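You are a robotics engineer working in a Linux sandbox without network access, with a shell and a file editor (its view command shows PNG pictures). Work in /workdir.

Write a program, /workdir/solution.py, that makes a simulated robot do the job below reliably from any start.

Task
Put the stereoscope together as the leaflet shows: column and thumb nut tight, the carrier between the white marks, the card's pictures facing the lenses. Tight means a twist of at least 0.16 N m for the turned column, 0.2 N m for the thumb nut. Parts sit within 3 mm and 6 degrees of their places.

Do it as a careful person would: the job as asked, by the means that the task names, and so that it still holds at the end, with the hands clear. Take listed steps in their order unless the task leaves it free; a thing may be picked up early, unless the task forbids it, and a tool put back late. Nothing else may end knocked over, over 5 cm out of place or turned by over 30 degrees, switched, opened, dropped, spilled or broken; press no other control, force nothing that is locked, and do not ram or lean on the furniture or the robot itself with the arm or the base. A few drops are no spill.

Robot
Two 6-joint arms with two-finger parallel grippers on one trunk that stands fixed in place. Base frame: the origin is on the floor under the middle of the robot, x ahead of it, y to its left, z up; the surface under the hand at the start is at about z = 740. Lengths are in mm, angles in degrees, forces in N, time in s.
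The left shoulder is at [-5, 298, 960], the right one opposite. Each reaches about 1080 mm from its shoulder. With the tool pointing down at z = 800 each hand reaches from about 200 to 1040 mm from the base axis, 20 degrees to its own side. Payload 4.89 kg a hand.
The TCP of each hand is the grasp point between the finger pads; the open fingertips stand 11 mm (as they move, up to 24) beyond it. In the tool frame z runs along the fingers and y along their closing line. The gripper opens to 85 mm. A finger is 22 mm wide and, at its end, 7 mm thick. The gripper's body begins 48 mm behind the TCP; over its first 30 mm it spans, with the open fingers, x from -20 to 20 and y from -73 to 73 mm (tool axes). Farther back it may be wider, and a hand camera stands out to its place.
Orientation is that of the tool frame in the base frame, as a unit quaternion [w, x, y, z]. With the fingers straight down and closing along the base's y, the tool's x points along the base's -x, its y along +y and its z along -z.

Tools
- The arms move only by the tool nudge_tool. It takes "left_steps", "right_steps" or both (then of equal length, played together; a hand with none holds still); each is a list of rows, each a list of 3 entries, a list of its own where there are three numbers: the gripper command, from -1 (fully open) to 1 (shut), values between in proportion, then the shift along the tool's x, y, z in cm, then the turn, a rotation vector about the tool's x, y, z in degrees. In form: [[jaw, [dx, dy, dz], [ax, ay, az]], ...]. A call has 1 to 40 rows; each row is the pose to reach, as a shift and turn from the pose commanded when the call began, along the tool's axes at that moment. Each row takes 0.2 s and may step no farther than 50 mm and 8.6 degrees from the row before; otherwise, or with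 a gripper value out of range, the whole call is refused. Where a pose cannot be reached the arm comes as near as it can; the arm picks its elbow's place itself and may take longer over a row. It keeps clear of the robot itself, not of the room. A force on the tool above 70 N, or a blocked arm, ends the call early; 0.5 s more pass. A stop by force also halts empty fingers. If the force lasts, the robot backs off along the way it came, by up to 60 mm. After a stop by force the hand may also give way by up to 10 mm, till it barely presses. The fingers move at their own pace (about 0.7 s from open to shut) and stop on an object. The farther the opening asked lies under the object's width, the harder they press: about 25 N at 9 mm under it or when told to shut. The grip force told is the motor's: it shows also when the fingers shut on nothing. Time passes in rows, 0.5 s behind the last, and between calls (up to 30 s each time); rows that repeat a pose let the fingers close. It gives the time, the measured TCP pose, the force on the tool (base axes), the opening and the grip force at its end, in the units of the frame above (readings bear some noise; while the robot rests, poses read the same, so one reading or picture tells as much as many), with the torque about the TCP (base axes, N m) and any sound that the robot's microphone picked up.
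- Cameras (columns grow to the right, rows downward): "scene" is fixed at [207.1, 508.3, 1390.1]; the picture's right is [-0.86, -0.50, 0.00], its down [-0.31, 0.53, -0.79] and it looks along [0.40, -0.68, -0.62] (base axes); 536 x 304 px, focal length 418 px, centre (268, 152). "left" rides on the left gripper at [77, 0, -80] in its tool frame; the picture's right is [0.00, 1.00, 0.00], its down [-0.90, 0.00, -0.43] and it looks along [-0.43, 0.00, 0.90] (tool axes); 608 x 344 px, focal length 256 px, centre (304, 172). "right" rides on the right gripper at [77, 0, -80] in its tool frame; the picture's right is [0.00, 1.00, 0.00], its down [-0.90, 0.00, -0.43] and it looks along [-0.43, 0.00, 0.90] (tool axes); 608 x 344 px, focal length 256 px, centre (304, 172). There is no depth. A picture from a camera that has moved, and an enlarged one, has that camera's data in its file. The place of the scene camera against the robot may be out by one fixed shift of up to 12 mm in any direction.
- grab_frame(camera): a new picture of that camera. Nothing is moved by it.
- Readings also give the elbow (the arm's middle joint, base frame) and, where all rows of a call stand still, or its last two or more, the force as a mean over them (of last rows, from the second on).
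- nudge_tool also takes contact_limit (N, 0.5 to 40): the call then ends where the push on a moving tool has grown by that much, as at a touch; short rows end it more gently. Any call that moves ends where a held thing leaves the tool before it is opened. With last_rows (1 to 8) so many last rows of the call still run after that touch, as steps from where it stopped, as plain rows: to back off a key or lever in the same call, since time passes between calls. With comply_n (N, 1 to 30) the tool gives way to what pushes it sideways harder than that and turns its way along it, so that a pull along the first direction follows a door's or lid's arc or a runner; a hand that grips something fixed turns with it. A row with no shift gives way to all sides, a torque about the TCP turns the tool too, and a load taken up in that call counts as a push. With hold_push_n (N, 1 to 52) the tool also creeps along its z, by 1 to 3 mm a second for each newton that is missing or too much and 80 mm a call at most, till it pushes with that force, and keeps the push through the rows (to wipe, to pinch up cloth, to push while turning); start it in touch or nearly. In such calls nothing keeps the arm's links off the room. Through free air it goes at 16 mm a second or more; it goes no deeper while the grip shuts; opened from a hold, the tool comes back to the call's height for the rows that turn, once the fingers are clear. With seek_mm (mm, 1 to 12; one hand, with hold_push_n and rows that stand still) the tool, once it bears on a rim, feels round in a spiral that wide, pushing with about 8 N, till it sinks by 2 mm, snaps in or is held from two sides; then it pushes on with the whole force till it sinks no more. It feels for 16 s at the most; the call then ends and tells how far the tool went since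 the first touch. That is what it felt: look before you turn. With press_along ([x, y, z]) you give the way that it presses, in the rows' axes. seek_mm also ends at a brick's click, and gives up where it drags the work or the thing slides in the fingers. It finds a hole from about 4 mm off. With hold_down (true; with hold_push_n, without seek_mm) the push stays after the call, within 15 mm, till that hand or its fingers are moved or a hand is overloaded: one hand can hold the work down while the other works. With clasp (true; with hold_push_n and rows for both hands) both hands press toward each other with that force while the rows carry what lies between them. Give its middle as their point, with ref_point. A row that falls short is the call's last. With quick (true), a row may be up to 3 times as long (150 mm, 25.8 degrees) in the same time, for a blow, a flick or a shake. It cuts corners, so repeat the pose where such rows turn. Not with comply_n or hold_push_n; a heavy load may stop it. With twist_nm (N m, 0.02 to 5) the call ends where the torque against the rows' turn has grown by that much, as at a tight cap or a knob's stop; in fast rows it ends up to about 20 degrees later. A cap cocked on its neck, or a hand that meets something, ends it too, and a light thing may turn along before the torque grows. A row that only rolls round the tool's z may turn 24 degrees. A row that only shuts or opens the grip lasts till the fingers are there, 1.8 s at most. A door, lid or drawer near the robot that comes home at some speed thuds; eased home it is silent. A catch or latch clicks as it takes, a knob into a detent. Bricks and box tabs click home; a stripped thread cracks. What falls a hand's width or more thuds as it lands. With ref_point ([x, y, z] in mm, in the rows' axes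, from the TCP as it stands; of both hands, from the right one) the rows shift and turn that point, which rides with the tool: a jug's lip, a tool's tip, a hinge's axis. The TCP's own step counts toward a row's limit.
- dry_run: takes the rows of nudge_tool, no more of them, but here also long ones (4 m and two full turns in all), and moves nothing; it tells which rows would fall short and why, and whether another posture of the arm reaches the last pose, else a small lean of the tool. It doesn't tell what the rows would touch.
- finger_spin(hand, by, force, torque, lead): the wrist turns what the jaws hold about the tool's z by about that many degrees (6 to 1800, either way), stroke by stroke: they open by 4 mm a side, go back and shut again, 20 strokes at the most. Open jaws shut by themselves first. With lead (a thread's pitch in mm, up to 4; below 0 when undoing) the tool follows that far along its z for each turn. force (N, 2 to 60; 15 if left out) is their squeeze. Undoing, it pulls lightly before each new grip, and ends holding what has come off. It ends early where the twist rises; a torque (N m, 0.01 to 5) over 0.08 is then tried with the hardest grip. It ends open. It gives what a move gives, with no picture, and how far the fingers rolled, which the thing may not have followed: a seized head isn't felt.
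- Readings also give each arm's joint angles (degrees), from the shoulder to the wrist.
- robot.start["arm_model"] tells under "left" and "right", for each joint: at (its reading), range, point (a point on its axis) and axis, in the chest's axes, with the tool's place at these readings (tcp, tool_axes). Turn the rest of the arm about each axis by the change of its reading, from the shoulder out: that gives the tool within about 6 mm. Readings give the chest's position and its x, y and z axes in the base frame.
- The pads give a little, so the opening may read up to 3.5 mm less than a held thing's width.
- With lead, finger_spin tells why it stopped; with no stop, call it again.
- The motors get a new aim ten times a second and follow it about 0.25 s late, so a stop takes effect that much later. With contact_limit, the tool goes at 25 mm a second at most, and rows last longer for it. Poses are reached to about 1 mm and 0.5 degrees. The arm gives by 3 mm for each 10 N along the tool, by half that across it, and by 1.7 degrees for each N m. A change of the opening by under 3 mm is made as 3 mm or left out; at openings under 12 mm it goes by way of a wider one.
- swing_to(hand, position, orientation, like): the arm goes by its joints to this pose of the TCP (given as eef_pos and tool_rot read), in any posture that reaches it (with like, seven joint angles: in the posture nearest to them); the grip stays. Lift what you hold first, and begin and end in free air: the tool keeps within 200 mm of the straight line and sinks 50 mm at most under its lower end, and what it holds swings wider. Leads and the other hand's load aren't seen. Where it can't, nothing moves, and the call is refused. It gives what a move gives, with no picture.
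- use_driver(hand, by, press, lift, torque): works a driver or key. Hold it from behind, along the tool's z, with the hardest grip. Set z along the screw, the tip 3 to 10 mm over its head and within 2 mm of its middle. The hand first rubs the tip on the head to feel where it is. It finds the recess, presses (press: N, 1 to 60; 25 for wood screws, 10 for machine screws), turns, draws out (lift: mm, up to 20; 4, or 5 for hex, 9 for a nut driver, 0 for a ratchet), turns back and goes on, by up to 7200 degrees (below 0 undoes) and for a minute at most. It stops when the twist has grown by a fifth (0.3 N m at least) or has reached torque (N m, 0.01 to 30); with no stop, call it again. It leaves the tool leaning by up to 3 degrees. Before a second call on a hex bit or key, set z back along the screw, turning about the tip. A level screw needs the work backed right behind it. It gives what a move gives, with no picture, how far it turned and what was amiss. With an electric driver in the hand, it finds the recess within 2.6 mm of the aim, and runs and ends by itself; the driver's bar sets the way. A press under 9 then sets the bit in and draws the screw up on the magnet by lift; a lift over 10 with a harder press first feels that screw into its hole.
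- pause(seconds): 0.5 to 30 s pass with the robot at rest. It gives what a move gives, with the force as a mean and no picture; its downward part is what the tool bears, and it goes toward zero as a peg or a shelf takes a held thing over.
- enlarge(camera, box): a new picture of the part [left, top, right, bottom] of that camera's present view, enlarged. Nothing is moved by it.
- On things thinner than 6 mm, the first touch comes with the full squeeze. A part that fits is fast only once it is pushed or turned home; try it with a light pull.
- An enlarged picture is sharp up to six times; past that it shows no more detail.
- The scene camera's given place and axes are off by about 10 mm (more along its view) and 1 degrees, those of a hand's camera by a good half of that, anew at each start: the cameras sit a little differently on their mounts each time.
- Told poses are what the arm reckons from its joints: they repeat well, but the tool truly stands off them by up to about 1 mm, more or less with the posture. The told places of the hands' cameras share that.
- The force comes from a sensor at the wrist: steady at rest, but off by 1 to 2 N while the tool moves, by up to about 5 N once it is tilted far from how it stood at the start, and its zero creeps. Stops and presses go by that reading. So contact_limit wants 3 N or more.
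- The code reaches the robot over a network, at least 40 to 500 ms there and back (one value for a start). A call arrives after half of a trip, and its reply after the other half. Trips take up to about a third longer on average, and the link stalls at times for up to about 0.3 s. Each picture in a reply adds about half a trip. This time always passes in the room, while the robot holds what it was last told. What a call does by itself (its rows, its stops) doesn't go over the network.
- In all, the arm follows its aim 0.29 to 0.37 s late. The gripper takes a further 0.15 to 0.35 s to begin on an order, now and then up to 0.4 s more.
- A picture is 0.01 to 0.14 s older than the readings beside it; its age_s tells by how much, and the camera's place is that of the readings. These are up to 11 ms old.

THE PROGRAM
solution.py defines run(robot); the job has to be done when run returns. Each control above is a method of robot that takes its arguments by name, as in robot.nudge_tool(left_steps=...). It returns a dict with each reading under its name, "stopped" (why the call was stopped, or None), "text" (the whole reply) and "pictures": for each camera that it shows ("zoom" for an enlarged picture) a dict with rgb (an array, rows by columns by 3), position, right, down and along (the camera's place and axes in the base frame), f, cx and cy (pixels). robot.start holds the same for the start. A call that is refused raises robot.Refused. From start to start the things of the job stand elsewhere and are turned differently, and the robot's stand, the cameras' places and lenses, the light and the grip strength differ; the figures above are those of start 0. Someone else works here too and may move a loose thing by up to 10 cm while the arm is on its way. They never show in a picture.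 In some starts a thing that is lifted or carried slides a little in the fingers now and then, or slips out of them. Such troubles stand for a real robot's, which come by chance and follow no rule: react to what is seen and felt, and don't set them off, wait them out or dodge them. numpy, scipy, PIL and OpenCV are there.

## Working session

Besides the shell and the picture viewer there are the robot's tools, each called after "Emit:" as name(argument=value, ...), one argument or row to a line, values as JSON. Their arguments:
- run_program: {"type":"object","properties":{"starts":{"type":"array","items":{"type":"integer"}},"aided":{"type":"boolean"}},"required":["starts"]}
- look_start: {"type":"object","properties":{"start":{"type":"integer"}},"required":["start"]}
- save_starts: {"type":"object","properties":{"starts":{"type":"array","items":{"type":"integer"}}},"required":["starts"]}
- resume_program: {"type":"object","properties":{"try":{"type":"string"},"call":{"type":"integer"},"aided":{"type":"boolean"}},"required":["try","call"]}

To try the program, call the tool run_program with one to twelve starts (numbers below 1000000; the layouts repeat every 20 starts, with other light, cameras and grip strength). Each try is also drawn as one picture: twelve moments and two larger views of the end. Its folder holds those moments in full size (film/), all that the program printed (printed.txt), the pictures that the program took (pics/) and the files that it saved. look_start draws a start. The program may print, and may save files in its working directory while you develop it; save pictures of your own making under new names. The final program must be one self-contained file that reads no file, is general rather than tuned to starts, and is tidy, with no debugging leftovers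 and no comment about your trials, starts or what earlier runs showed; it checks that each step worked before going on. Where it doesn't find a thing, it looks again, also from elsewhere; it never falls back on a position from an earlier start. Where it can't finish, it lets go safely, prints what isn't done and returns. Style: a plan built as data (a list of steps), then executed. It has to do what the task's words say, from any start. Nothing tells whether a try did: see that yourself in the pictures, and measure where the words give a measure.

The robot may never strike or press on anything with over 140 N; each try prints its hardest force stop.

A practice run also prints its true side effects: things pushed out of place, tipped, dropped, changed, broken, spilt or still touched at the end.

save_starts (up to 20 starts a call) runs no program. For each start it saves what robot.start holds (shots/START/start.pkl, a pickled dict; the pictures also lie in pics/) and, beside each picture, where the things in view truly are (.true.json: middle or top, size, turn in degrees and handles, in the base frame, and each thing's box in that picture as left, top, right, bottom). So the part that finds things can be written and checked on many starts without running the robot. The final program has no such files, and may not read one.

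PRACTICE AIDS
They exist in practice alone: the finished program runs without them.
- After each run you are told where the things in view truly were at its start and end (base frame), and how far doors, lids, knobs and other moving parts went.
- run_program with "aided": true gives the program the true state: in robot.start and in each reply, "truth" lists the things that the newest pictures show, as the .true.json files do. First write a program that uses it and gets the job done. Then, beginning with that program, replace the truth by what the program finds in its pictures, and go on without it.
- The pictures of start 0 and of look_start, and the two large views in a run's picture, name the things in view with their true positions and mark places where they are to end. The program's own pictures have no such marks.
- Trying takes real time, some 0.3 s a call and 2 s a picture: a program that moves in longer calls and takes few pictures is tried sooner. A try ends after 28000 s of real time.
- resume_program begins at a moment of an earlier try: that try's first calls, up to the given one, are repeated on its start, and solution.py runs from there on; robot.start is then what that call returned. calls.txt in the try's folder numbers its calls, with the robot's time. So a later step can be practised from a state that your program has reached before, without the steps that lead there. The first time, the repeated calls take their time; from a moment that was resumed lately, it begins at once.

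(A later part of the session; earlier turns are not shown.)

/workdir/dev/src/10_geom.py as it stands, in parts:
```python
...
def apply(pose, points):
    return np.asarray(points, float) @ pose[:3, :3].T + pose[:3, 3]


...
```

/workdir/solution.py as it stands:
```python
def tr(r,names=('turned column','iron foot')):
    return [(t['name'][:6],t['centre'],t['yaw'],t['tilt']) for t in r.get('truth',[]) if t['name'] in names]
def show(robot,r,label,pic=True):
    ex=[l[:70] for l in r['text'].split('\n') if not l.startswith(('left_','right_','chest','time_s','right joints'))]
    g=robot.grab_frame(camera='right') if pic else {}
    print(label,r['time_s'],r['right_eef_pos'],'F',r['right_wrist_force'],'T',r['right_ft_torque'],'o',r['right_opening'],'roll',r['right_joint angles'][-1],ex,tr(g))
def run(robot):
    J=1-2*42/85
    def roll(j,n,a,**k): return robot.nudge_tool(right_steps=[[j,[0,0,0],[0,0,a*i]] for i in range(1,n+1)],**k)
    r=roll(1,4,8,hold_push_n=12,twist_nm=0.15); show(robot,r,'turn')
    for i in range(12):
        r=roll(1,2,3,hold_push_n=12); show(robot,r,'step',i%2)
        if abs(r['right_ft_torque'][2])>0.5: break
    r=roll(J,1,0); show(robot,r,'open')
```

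Emit:
resume_program(
  try="runs/012_start1",
  call=59,
  aided=true,
)

```text
start 1: the program ran to its end; ended at 159 s after 20 calls; force stops 0; side effects: none; picture: runs/013_start1/film.png
truly, at the start (base frame, mm): iron foot middle [572.0, -172.0, 759.0], turned -26.0 degrees; slide rail middle [912.0, -205.0, 751.0], turned -90.0 degrees; eye hood middle [574.0, 179.0, 771.0], turned 109.0 degrees; lens board middle [798.0, -88.0, 777.0], turned -51.0 degrees; framed lens middle [737.0, -399.0, 779.0], turned -11.0 degrees; framed lens middle [719.0, -487.0, 779.0], turned -11.0 degrees; dividing fin middle [748.0, -218.0, 770.0], turned 87.0 degrees; card carrier middle [827.0, 80.0, 769.0], turned -27.0 degrees; stereo card middle [797.0, -457.0, 790.0], turned -11.0 degrees; turned column middle [632.0, -306.0, 799.0], turned -74.0 degrees; thumb nut middle [534.0, -302.0, 747.0], turned -98.0 degrees; new wheel middle [655.0, 325.0, 764.0], turned -90.0 degrees; peg board middle [730.0, 325.0, 752.0], turned -90.0 degrees; corroded wheel middle [805.0, 325.0, 764.0], turned -90.0 degrees
truly, at the end (base frame, mm): iron foot middle [572.0, -172.0, 759.0], turned -27.0 degrees; slide rail middle [912.0, -205.0, 751.0], turned -90.0 degrees; eye hood middle [574.0, 179.0, 771.0], turned 109.0 degrees; lens board middle [798.0, -88.0, 777.0], turned -51.0 degrees; framed lens middle [737.0, -399.0, 779.0], turned -11.0 degrees; framed lens middle [719.0, -487.0, 779.0], turned -11.0 degrees; dividing fin middle [748.0, -218.0, 770.0], turned 87.0 degrees; card carrier middle [827.0, 80.0, 769.0], turned -27.0 degrees; stereo card middle [797.0, -457.0, 790.0], turned -11.0 degrees; turned column middle [572.0, -172.0,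 825.0], turned -55.0 degrees; thumb nut middle [534.0, -302.0, 747.0], turned -98.0 degrees; slotted holder middle [763.0, -450.0, 748.0], turned -101.0 degrees
turn 138.0 [571.9, -172.0, 845.8] F [-2.3, 0.2, 12.3] T [-0.33, 0.34, 0.04] o 29.1 roll -68.7 [] [('iron f', [572.0, -172.0, 759.0], -27.0, 0), ('turned', [572.0, -172.0, 825.0], -14.0, 0)]
step 139.9 [571.9, -171.9, 845.7] F [-2.3, -0.6, 11.7] T [-0.12, 0.32, 0.02] o 29.1 roll -62.7 [] []
step 141.2 [571.9, -171.9, 845.7] F [-2.5, -0.2, 12.1] T [-0.17, 0.38, 0.04] o 29.1 roll -56.9 [] [('iron f', [572.0, -172.0, 759.0], -27.0, 0), ('turned', [572.0, -172.0, 825.0], -26.0, 0)]
step 143.2 [571.8, -171.9, 845.7] F [-0.7, -0.2, 9.4] T [-0.13, 0.59, 0.08] o 29.1 roll -51.0 [] []
step 144.5 [571.9, -171.9, 845.7] F [-1.9, -0.7, 12.3] T [-0.09, 0.43, 0.18] o 29.1 roll -45.3 [] [('iron f', [572.0, -172.0, 759.0], -27.0, 0), ('turned', [572.0, -172.0, 825.0], -38.0, 0)]
step 146.4 [571.9, -171.8, 845.6] F [-1.7, -1.0, 12.3] T [-0.07, 0.45, 0.25] o 29.1 roll -39.3 [] []
step 147.8 [571.9, -171.8, 845.6] F [-2.0, -0.6, 11.9] T [-0.14, 0.38, 0.31] o 29.1 roll -33.4 [] [('iron f', [572.0, -172.0, 759.0], -27.0, 0), ('turned', [572.0, -172.0, 825.0], -50.0, 0)]
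step 149.7 [571.9, -171.8, 845.5] F [-1.8, -1.5, 12.2] T [0.02, 0.35, 0.48] o 29.1 roll -27.7 [] []
step 151.0 [572.5, -171.5, 845.3] F [0.0, -0.5, 9.4] T [0.08, 0.29, 0.46] o 29.1 roll -21.6 [] [('iron f', [572.0, -172.0, 759.0], -27.0, 0), ('turned', [572.0, -172.0, 825.0], -55.0, 0)]
step 152.9 [572.6, -171.6, 845.0] F [-0.3, -0.6, 11.2] T [0.06, 0.08, 0.28] o 29.1 roll -15.4 [] []
step 154.2 [572.8, -171.6, 844.8] F [-0.4, -0.2, 11.3] T [0.0, -0.03, 0.46] o 28.8 roll -10.0 [] [('iron f', [572.0, -172.0, 759.0], -27.0, 0), ('turned', [572.0, -172.0, 825.0], -55.0, 0)]
step 156.1 [573.3, -171.7, 844.9] F [-0.5, -0.5, 13.2] T [-0.06, 0.0, 0.52] o 29.1 roll -3.8 [] []
open 158.1 [573.3, -171.7, 845.0] F [-0.1, 0.5, -0.3] T [-0.07, -0.04, -0.01] o 41.9 roll -3.8 [] [('iron f', [572.0, -172.0, 759.0], -27.0, 0), ('turned', [572.0, -172.0, 825.0], -55.0, 0)]
```

```bash
cd /workdir && tail -2 runs/013_start1/calls.txt && cat > dev/e5.py <<'EOF'
import numpy as np
from scipy.spatial.transform import Rotation as R
np.set_printoptions(precision=2,suppress=True)
def P(r):
    w,x,y,z=r['right_tool_rot']; return np.array(r['right_eef_pos']),R.from_quat([x,y,z,w])
def run(robot):
    J=0
    r=robot.nudge_tool(right_steps=[[J,[0,0,-2*i],[0,0,0]] for i in (1,2,3,3)])
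    p0,R0=P(r); cmd=np.zeros(3); print(r['right_eef_pos'],r['right_tool_rot'])
    def mv(d,n=1,rest=0,**k):
        d=np.array(d,float)
        r=robot.nudge_tool(right_steps=[[J,list(d/10*min(i+1,n)/n),[0,0,0]] for i in range(n+rest)],**k)
        cmd[:]+=d; p,Q=P(r); m=R0.inv().apply(p-p0)
        print(d,n,rest,k or '','err',m-cmd,(R0.inv()*Q).as_rotvec(degrees=True),r['time_s'])
    for d in ([0,0,0],[0,.5,0],[0,.5,0],[0,.5,0],[0,1,0],[0,-.5,0],[0,-.5,0],[0,-1,0],[0,-1,0],[.5,0,0],[.5,0,0],[1,0,0],[-.5,0,0],[-.5,0,0],[-1,0,0],[0,0,0]): mv(d)
    mv([0,0,0],1,5)
    mv([0,30,0],2); mv([0,0,0]); mv([0,-30,0],2); mv([0,0,0],1,5); mv([30,0,0],2); mv([-30,0,0],2,3)
    mv([0,0,-30],3); mv([0,0,10],5); mv([0,0,10],5,contact_limit=4);mv([0,0,10],10,contact_limit=4)
EOF
cp dev/e5.py solution.py
```

```text
78 158.1 s nudge_tool
79 158.4 s grab_frame
```

Emit:
resume_program(
  try="runs/013_start1",
  call=79,
)

```text
start 1: the program ran to its end; ended at 199 s after 28 calls; force stops 0; side effects: none; picture: runs/014_start1/film.png
truly, at the start (base frame, mm): iron foot middle [572.0, -172.0, 759.0], turned -26.0 degrees; slide rail middle [912.0, -205.0, 751.0], turned -90.0 degrees; eye hood middle [574.0, 179.0, 771.0], turned 109.0 degrees; lens board middle [798.0, -88.0, 777.0], turned -51.0 degrees; framed lens middle [737.0, -399.0, 779.0], turned -11.0 degrees; framed lens middle [719.0, -487.0, 779.0], turned -11.0 degrees; dividing fin middle [748.0, -218.0, 770.0], turned 87.0 degrees; card carrier middle [827.0, 80.0, 769.0], turned -27.0 degrees; stereo card middle [797.0, -457.0, 790.0], turned -11.0 degrees; turned column middle [632.0, -306.0, 799.0], turned -74.0 degrees; thumb nut middle [534.0, -302.0, 747.0], turned -98.0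 degrees; new wheel middle [655.0, 325.0, 764.0], turned -90.0 degrees; peg board middle [730.0, 325.0, 752.0], turned -90.0 degrees; corroded wheel middle [805.0, 325.0, 764.0], turned -90.0 degrees
truly, at the end (base frame, mm): iron foot middle [572.0, -172.0, 759.0], turned -27.0 degrees; slide rail middle [912.0, -205.0, 751.0], turned -90.0 degrees; eye hood middle [574.0, 179.0, 771.0], turned 109.0 degrees; lens board middle [798.0, -88.0, 777.0], turned -51.0 degrees; framed lens middle [737.0, -399.0, 779.0], turned -11.0 degrees; framed lens middle [719.0, -487.0, 779.0], turned -11.0 degrees; dividing fin middle [748.0, -218.0, 770.0], turned 87.0 degrees; card carrier middle [827.0, 80.0, 769.0], turned -27.0 degrees; stereo card middle [797.0, -457.0, 790.0], turned -11.0 degrees; turned column middle [572.0, -172.0, 825.0], turned -55.0 degrees; thumb nut middle [534.0, -302.0, 747.0], turned -98.0 degrees; slotted holder middle [763.0, -450.0, 748.0], turned -101.0 degrees
[571.0, -172.1, 899.2] [0.008, -0.131, 0.991, 0.0]
[0. 0. 0.] 1 0  err [0.  0.  0.1] [0. 0. 0.] 161.5
[0.  0.5 0. ] 1 0  err [ 0.  -0.5  0.1] [0. 0. 0.] 162.7
[0.  0.5 0. ] 1 0  err [-0.09  0.11  0.1 ] [0. 0. 0.] 163.9
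[0.  0.5 0. ] 1 0  err [-0.07 -0.48  0.1 ] [0. 0. 0.] 165.1
[0. 1. 0.] 1 0  err [ 0.43  0.52 -0.11] [0. 0. 0.] 166.3
[ 0.  -0.5  0. ] 1 0  err [ 0.04 -0.23 -0.  ] [-0.11 -0.02 -0.11] 167.4
[ 0.  -0.5  0. ] 1 0  err [ 0.11  0.39 -0.01] [0. 0. 0.] 168.6
[ 0. -1.  0.] 1 0  err [0.08 0.35 0.1 ] [-0.11 -0.02 -0.11] 169.7
[ 0. -1.  0.] 1 0  err [0.08 0.21 0.1 ] [-0.11 -0.02 -0.11] 170.8
[0.5 0.  0. ] 1 0  err [-0.42  0.21  0.1 ] [0. 0. 0.] 171.9
[0.5 0.  0. ] 1 0  err [-0.12  0.32  0.09] [ 0.02 -0.11  0.  ] 173.1
[1. 0. 0.] 1 0  err [-0.22  0.05 -0.03] [ 0.02 -0.11  0.  ] 174.2
[-0.5  0.   0. ] 1 0  err [-0.24  0.43 -0.02] [0. 0. 0.] 175.4
[-0.5  0.   0. ] 1 0  err [ 0.16  0.4  -0.12] [0. 0. 0.] 176.5
[-1.  0.  0.] 1 0  err [ 0.24  0.36 -0.1 ] [0. 0. 0.] 177.7
[0. 0. 0.] 1 0  err [ 0.24  0.36 -0.2 ] [0. 0. 0.] 178.8
[0. 0. 0.] 1 5  err [ 0.24  0.36 -0.2 ] [0. 0. 0.] 181.0
[ 0. 30.  0.] 2 0  err [-1.09 -2.45 -1.44] [ 0.48 -0.17 -0.  ] 182.4
[0. 0. 0.] 1 0  err [-1.02 -2.33 -1.44] [ 0.48 -0.17 -0.  ] 183.5
[  0. -30.   0.] 2 0  err [-0.5   0.78 -0.59] [-0.1  -0.13  0.  ] 184.8
[0. 0. 0.] 1 5  err [-0.47  0.68 -0.39] [0. 0. 0.] 187.0
[30.  0.  0.] 2 0  err [-0.41 -0.13  0.23] [-0.1  -0.13  0.  ] 188.4
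[-30.   0.   0.] 2 3  err [-0.43  0.18 -0.09] [0. 0. 0.] 190.4
[  0.   0. -30.] 3 0  err [-0.25 -0.02 -0.2 ] [ 0.02 -0.11  0.  ] 192.0
[ 0.  0. 10.] 5 0  err [-0.24  0.17 -0.3 ] [0. 0. 0.] 193.9
[ 0.  0. 10.] 5 0 {'contact_limit': 4} err [ 0.3   0.29 -0.61] [0. 0. 0.] 195.9
[ 0.  0. 10.] 10 0 {'contact_limit': 4} err [-0.79  0.39  0.31] [0. 0. 0.] 198.9
```

```bash
cd /workdir && python3 dev/mont.py dev/t.png 4 s=0.6 $(for i in $(seq 0 19); do echo shots/$i/pics/000_right.png; done) flip; cat dev/mont.py dev/e2.py
```

```text
import sys,glob,numpy as np,cv2
from PIL import Image
# mont.py out ncols [flip] [gamma] files...
out=sys.argv[1]; nc=int(sys.argv[2]); a=sys.argv[3:]
flip='flip' in a; gam='gam' in a; a=[x for x in a if x not in('flip','gam')]
sc=1
for x in list(a):
    if x.startswith('s='): sc=float(x[2:]); a.remove(x)
ims=[]
for f in a:
    im=np.array(Image.open(f).convert('RGB'))
    if flip: im=im[::-1,::-1].copy()
    if gam: im=(255*(im/255.)**0.6).astype(np.uint8)
    if sc!=1: im=cv2.resize(im,None,fx=sc,fy=sc,interpolation=cv2.INTER_AREA if sc<1 else cv2.INTER_CUBIC)
    cv2.putText(im,f.split('/')[-1][:-4],(3,14),0,0.5,(255,255,0),1); ims.append(im)
H=max(i.shape[0] for i in ims); W=max(i.shape[1] for i in ims)
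nr=(len(ims)+nc-1)//nc; o=np.zeros((nr*H,nc*W,3),np.uint8)
for k,i in enumerate(ims): o[k//nc*H:k//nc*H+i.shape[0],k%nc*W:k%nc*W+i.shape[1]]=i
Image.fromarray(o).save(out)
import pickle
def run(robot):
    link=Link(robot); A={s:Arm(link,s) for s in ('left','right')}
    out={'start':robot.start,'cal':{'left':[],'right':[]},'survey':[]}
    def raw(a,box=None):
        r=link.call('enlarge',camera=a.side,box=box)['pictures']['zoom'] if box else link.call('grab_frame',camera=a.side)['pictures'][a.side]
        return dict(r,side=a.side,opening=a.opening,other=A['left' if a.side=='right' else 'right'].pose,truth=link.readings.get('truth'))
    def go(a,p,tilt=0,yaw=0):
        g=shift(*p)@turn(z=yaw)@DOWN@turn(y=tilt); w=a.swing(a.pose,g)
        assert all(a.links(q) is not None for q in w),p
        r=a.play(w+[g]); 
        if r['stopped'] or gap(a.pose,g)[0]>3: print('short',p,r['stopped'],gap(a.pose,g))
        if abs(a.roll(a.pose)-link.readings[a.side+'_joint angles'][6])>1: print('roll',a.roll(a.pose),link.readings[a.side+'_joint angles'])
    L,R=A['left'],A['right']
    go(L,(450,380,1100)); go(R,(430,-330,1090))
    for o in (25,50,85):
        R.set_fingers(o); out['cal']['right'].append(raw(R,[304-177,145,304+177,344]))
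    for p,t in (((430,-330,1090),0),((720,-330,1090),12),((720,-60,1090),12),((430,-60,1090),0)):
        go(R,p,t); out['survey'].append(raw(R))
    go(R,(430,-330,1090)); go(L,(430,130,1090))
    for o in (25,50,85):
        L.set_fingers(o); out['cal']['left'].append(raw(L,[304-177,145,304+177,344]))
    for p,t in (((430,130,1090),0),((720,130,1090),12)):
        go(L,p,t); out['survey'].append(raw(L))
    pickle.dump(out,open('survey.pkl','wb'))
```

View /workdir/dev/t.png

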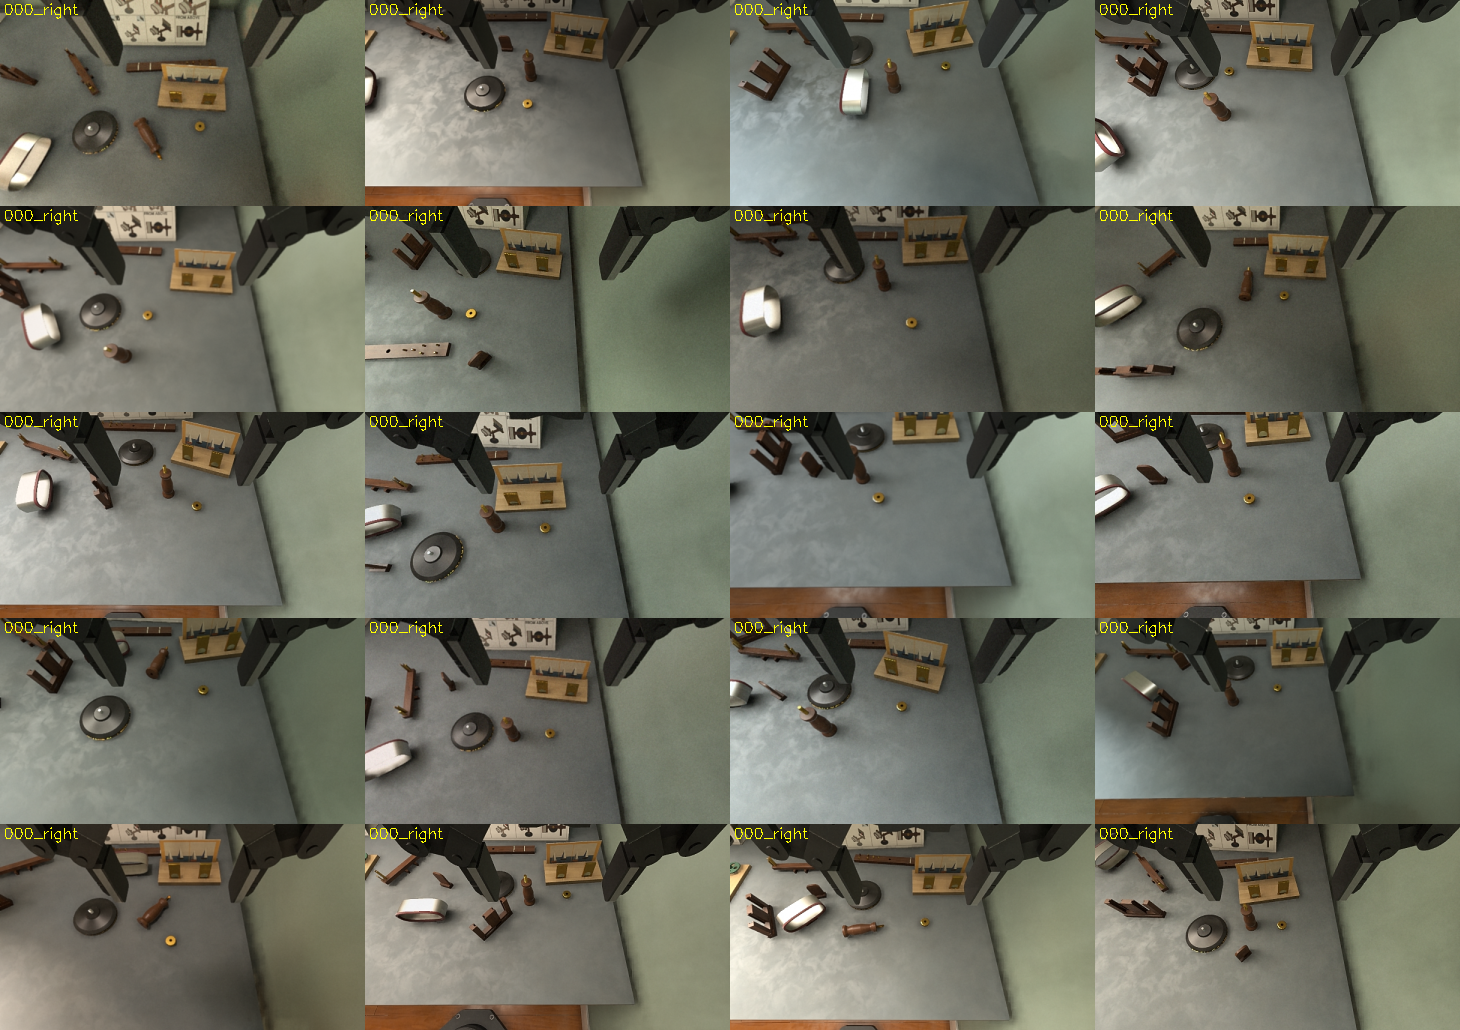

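```bash
cd /workdir && python3 - <<'EOF'
import json
for s in (0,1,4,5,19):
    for c in ('scene','right','left'):
        for t in json.load(open(f'shots/{s}/pics/000_{c}.true.json'))['things']:
            if 'leaf' in t['name'] or s==0 and c=='scene': print(s,c,t)
EOF
```

```text
0 scene {'name': 'iron foot', 'centre': [546.0, -131.0, 759.0], 'size': [120.0, 120.0, 38.0], 'yaw': -17.0, 'tilt': 0, 'foot_top_z': [740.0, 778.0], 'box': [257, 165, 309, 203]}
0 scene {'name': 'slide rail', 'centre': [773.0, -330.0, 751.0], 'size': [300.0, 32.0, 22.0], 'yaw': 94.0, 'tilt': 0, 'foot_top_z': [740.0, 762.0], 'box': [214, 90, 271, 147]}
0 scene {'name': 'eye hood', 'centre': [465.0, 4.0, 771.0], 'size': [47.0, 122.0, 62.0], 'yaw': -102.0, 'tilt': 0, 'foot_top_z': [740.0, 802.0], 'box': [255, 199, 318, 253]}
0 scene {'name': 'lens board', 'centre': [716.0, 164.0, 777.0], 'size': [21.0, 120.0, 74.0], 'yaw': -14.0, 'tilt': 0, 'foot_top_z': [740.0, 814.0], 'box': [100, 197, 166, 259]}
0 scene {'name': 'framed lens', 'centre': [634.0, -351.0, 779.0], 'size': [6.0, 34.0, 66.0], 'yaw': -4.0, 'tilt': 0, 'foot_top_z': [746.0, 812.0], 'box': [290, 104, 299, 127]}
0 scene {'name': 'framed lens', 'centre': [629.0, -441.0, 779.0], 'size': [6.0, 34.0, 66.0], 'yaw': -4.0, 'tilt': 0, 'foot_top_z': [746.0, 812.0], 'box': [306, 90, 315, 113]}
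0 scene {'name': 'dividing fin', 'centre': [509.0, 150.0, 770.0], 'size': [38.0, 18.0, 60.0], 'yaw': 17.0, 'tilt': 0, 'foot_top_z': [740.0, 800.0], 'box': [214, 257, 237, 286]}
0 scene {'name': 'card carrier', 'centre': [732.0, -47.0, 769.0], 'size': [38.0, 192.0, 58.0], 'yaw': 130.0, 'tilt': 0, 'foot_top_z': [740.0, 798.0], 'box': [154, 154, 238, 184]}
0 scene {'name': 'stereo card', 'centre': [702.0, -400.0, 790.0], 'size': [2.0, 178.0, 89.0], 'yaw': -4.0, 'tilt': 0, 'foot_top_z': [746.0, 835.0], 'box': [264, 73, 299, 123]}
0 scene {'name': 'turned column', 'centre': [522.0, -286.0, 756.0], 'size': [37.0, 37.0, 118.0], 'yaw': -145.0, 'tilt': 92, 'foot_top_z': [736.0, 777.0], 'box': [297, 141, 344, 156]}
0 scene {'name': 'thumb nut', 'centre': [561.0, -418.0, 747.0], 'size': [27.0, 27.0, 14.0], 'yaw': -113.0, 'tilt': 0, 'foot_top_z': [740.0, 754.0], 'box': [323, 118, 333, 127]}
0 scene {'name': 'slotted holder', 'centre': [667.0, -398.0, 748.0], 'size': [196.0, 104.0, 16.0], 'yaw': -94.0, 'tilt': 0, 'foot_top_z': [740.0, 756.0], 'box': [257, 95, 324, 140]}
19 scene {'name': 'leaflet', 'centre': [958.0, -186.0, 873.0], 'size': [420.0, 193.0, 265.0], 'yaw': -93.0, 'tilt': 0, 'foot_top_z': [740.0, 1005.0], 'box': [230, 0, 363, 81]}
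19 right {'name': 'leaflet', 'centre': [958.0, -186.0, 873.0], 'size': [420.0, 193.0, 265.0], 'yaw': -93.0, 'tilt': 0, 'foot_top_z': [740.0, 1005.0], 'box': [303, 296, 440, 344]}
19 left {'name': 'leaflet', 'centre': [958.0, -186.0, 873.0], 'size': [420.0, 193.0, 265.0], 'yaw': -93.0, 'tilt': 0, 'foot_top_z': [740.0, 1005.0], 'box': [0, 230, 296, 344]}
```

```bash
cd /workdir && ls runs/005_start0 runs/005_start0/pics | head -70; python3 -c "
import pickle
d=pickle.load(open('shots/0/start.pkl','rb'));print(d.keys()); print(d['text'][:1500])"
```

```text
runs/005_start0:
board0.pkl
board0.png
board1.pkl
board1.png
board2.pkl
board2.png
board3.pkl
board3.png
board4.pkl
board4.png
calls.txt
carr0.pkl
carr0.png
carr1.pkl
carr1.png
carr2.pkl
carr2.png
carr3.pkl
carr3.png
col0.pkl
col0.png
col1.pkl
col1.png
col2.pkl
col2.png
film
film.png
fin0.pkl
fin0.png
fin1.pkl
fin1.png
fin2.pkl
fin2.png
fin3.pkl
fin3.png
foot0.pkl
foot0.png
foot1.pkl
foot1.png
hold0.pkl
hold0.png
hold1.pkl
hold1.png
hold2.pkl
hold2.png
hood0.pkl
hood0.png
hood1.pkl
hood1.png
hood2.pkl
hood2.png
hood3.pkl
hood3.png
lens0.pkl
lens0.png
lens1.pkl
lens1.png
lens2.pkl
lens2.png
nut0.pkl
nut0.png
nut1.pkl
nut1.png
pics
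printed.txt
rail0.pkl
rail0.png
rail1.pkl
rail1.png
dict_keys(['stopped', 'text', 'time_s', 'left_eef_pos', 'left_tool_rot', 'left_wrist_force', 'left_ft_torque', 'left_opening', 'left_finger_force', 'left_joint angles', 'left_elbow', 'right_eef_pos', 'right_tool_rot', 'right_wrist_force', 'right_ft_torque', 'right_opening', 'right_finger_force', 'right_joint angles', 'right_elbow', 'chest position', 'chest axes', 'pictures', 'arm_model'])
time_s: 0.0
left_eef_pos: [560.4, -1.9, 1089.0]
left_tool_rot: [0.0, 0.001, 1.0, -0.001]
left_wrist_force: [0.0, 0.0, 0.0]
left_ft_torque: [0.0, 0.0, 0.0]
left_opening: 85.1
left_finger_force: 0.1
left_joint angles: [28.3, 20.6, 0.0, 73.4, 94.0, 90.0, 28.2]
left_elbow: [188.0, 343.0, 1358.1]
right_eef_pos: [510.6, -373.1, 1087.6]
right_tool_rot: [0.001, 0.001, 1.0, 0.0]
right_wrist_force: [0.0, 0.0, 0.0]
right_ft_torque: [0.0, 0.0, 0.0]
right_opening: 85.1
right_finger_force: 0.0
right_joint angles: [-11.3, -7.6, 0.0, 105.2, 97.7, 89.9, -11.2]
right_elbow: [5.9, -402.2, 1381.0]
chest position: [-0.0, 0.0, 960.1]
chest axes: [[1.0, 0.0, 0.0], [0.0, 1.0, 0.0], [0.0, 0.0, 1.0]]
```

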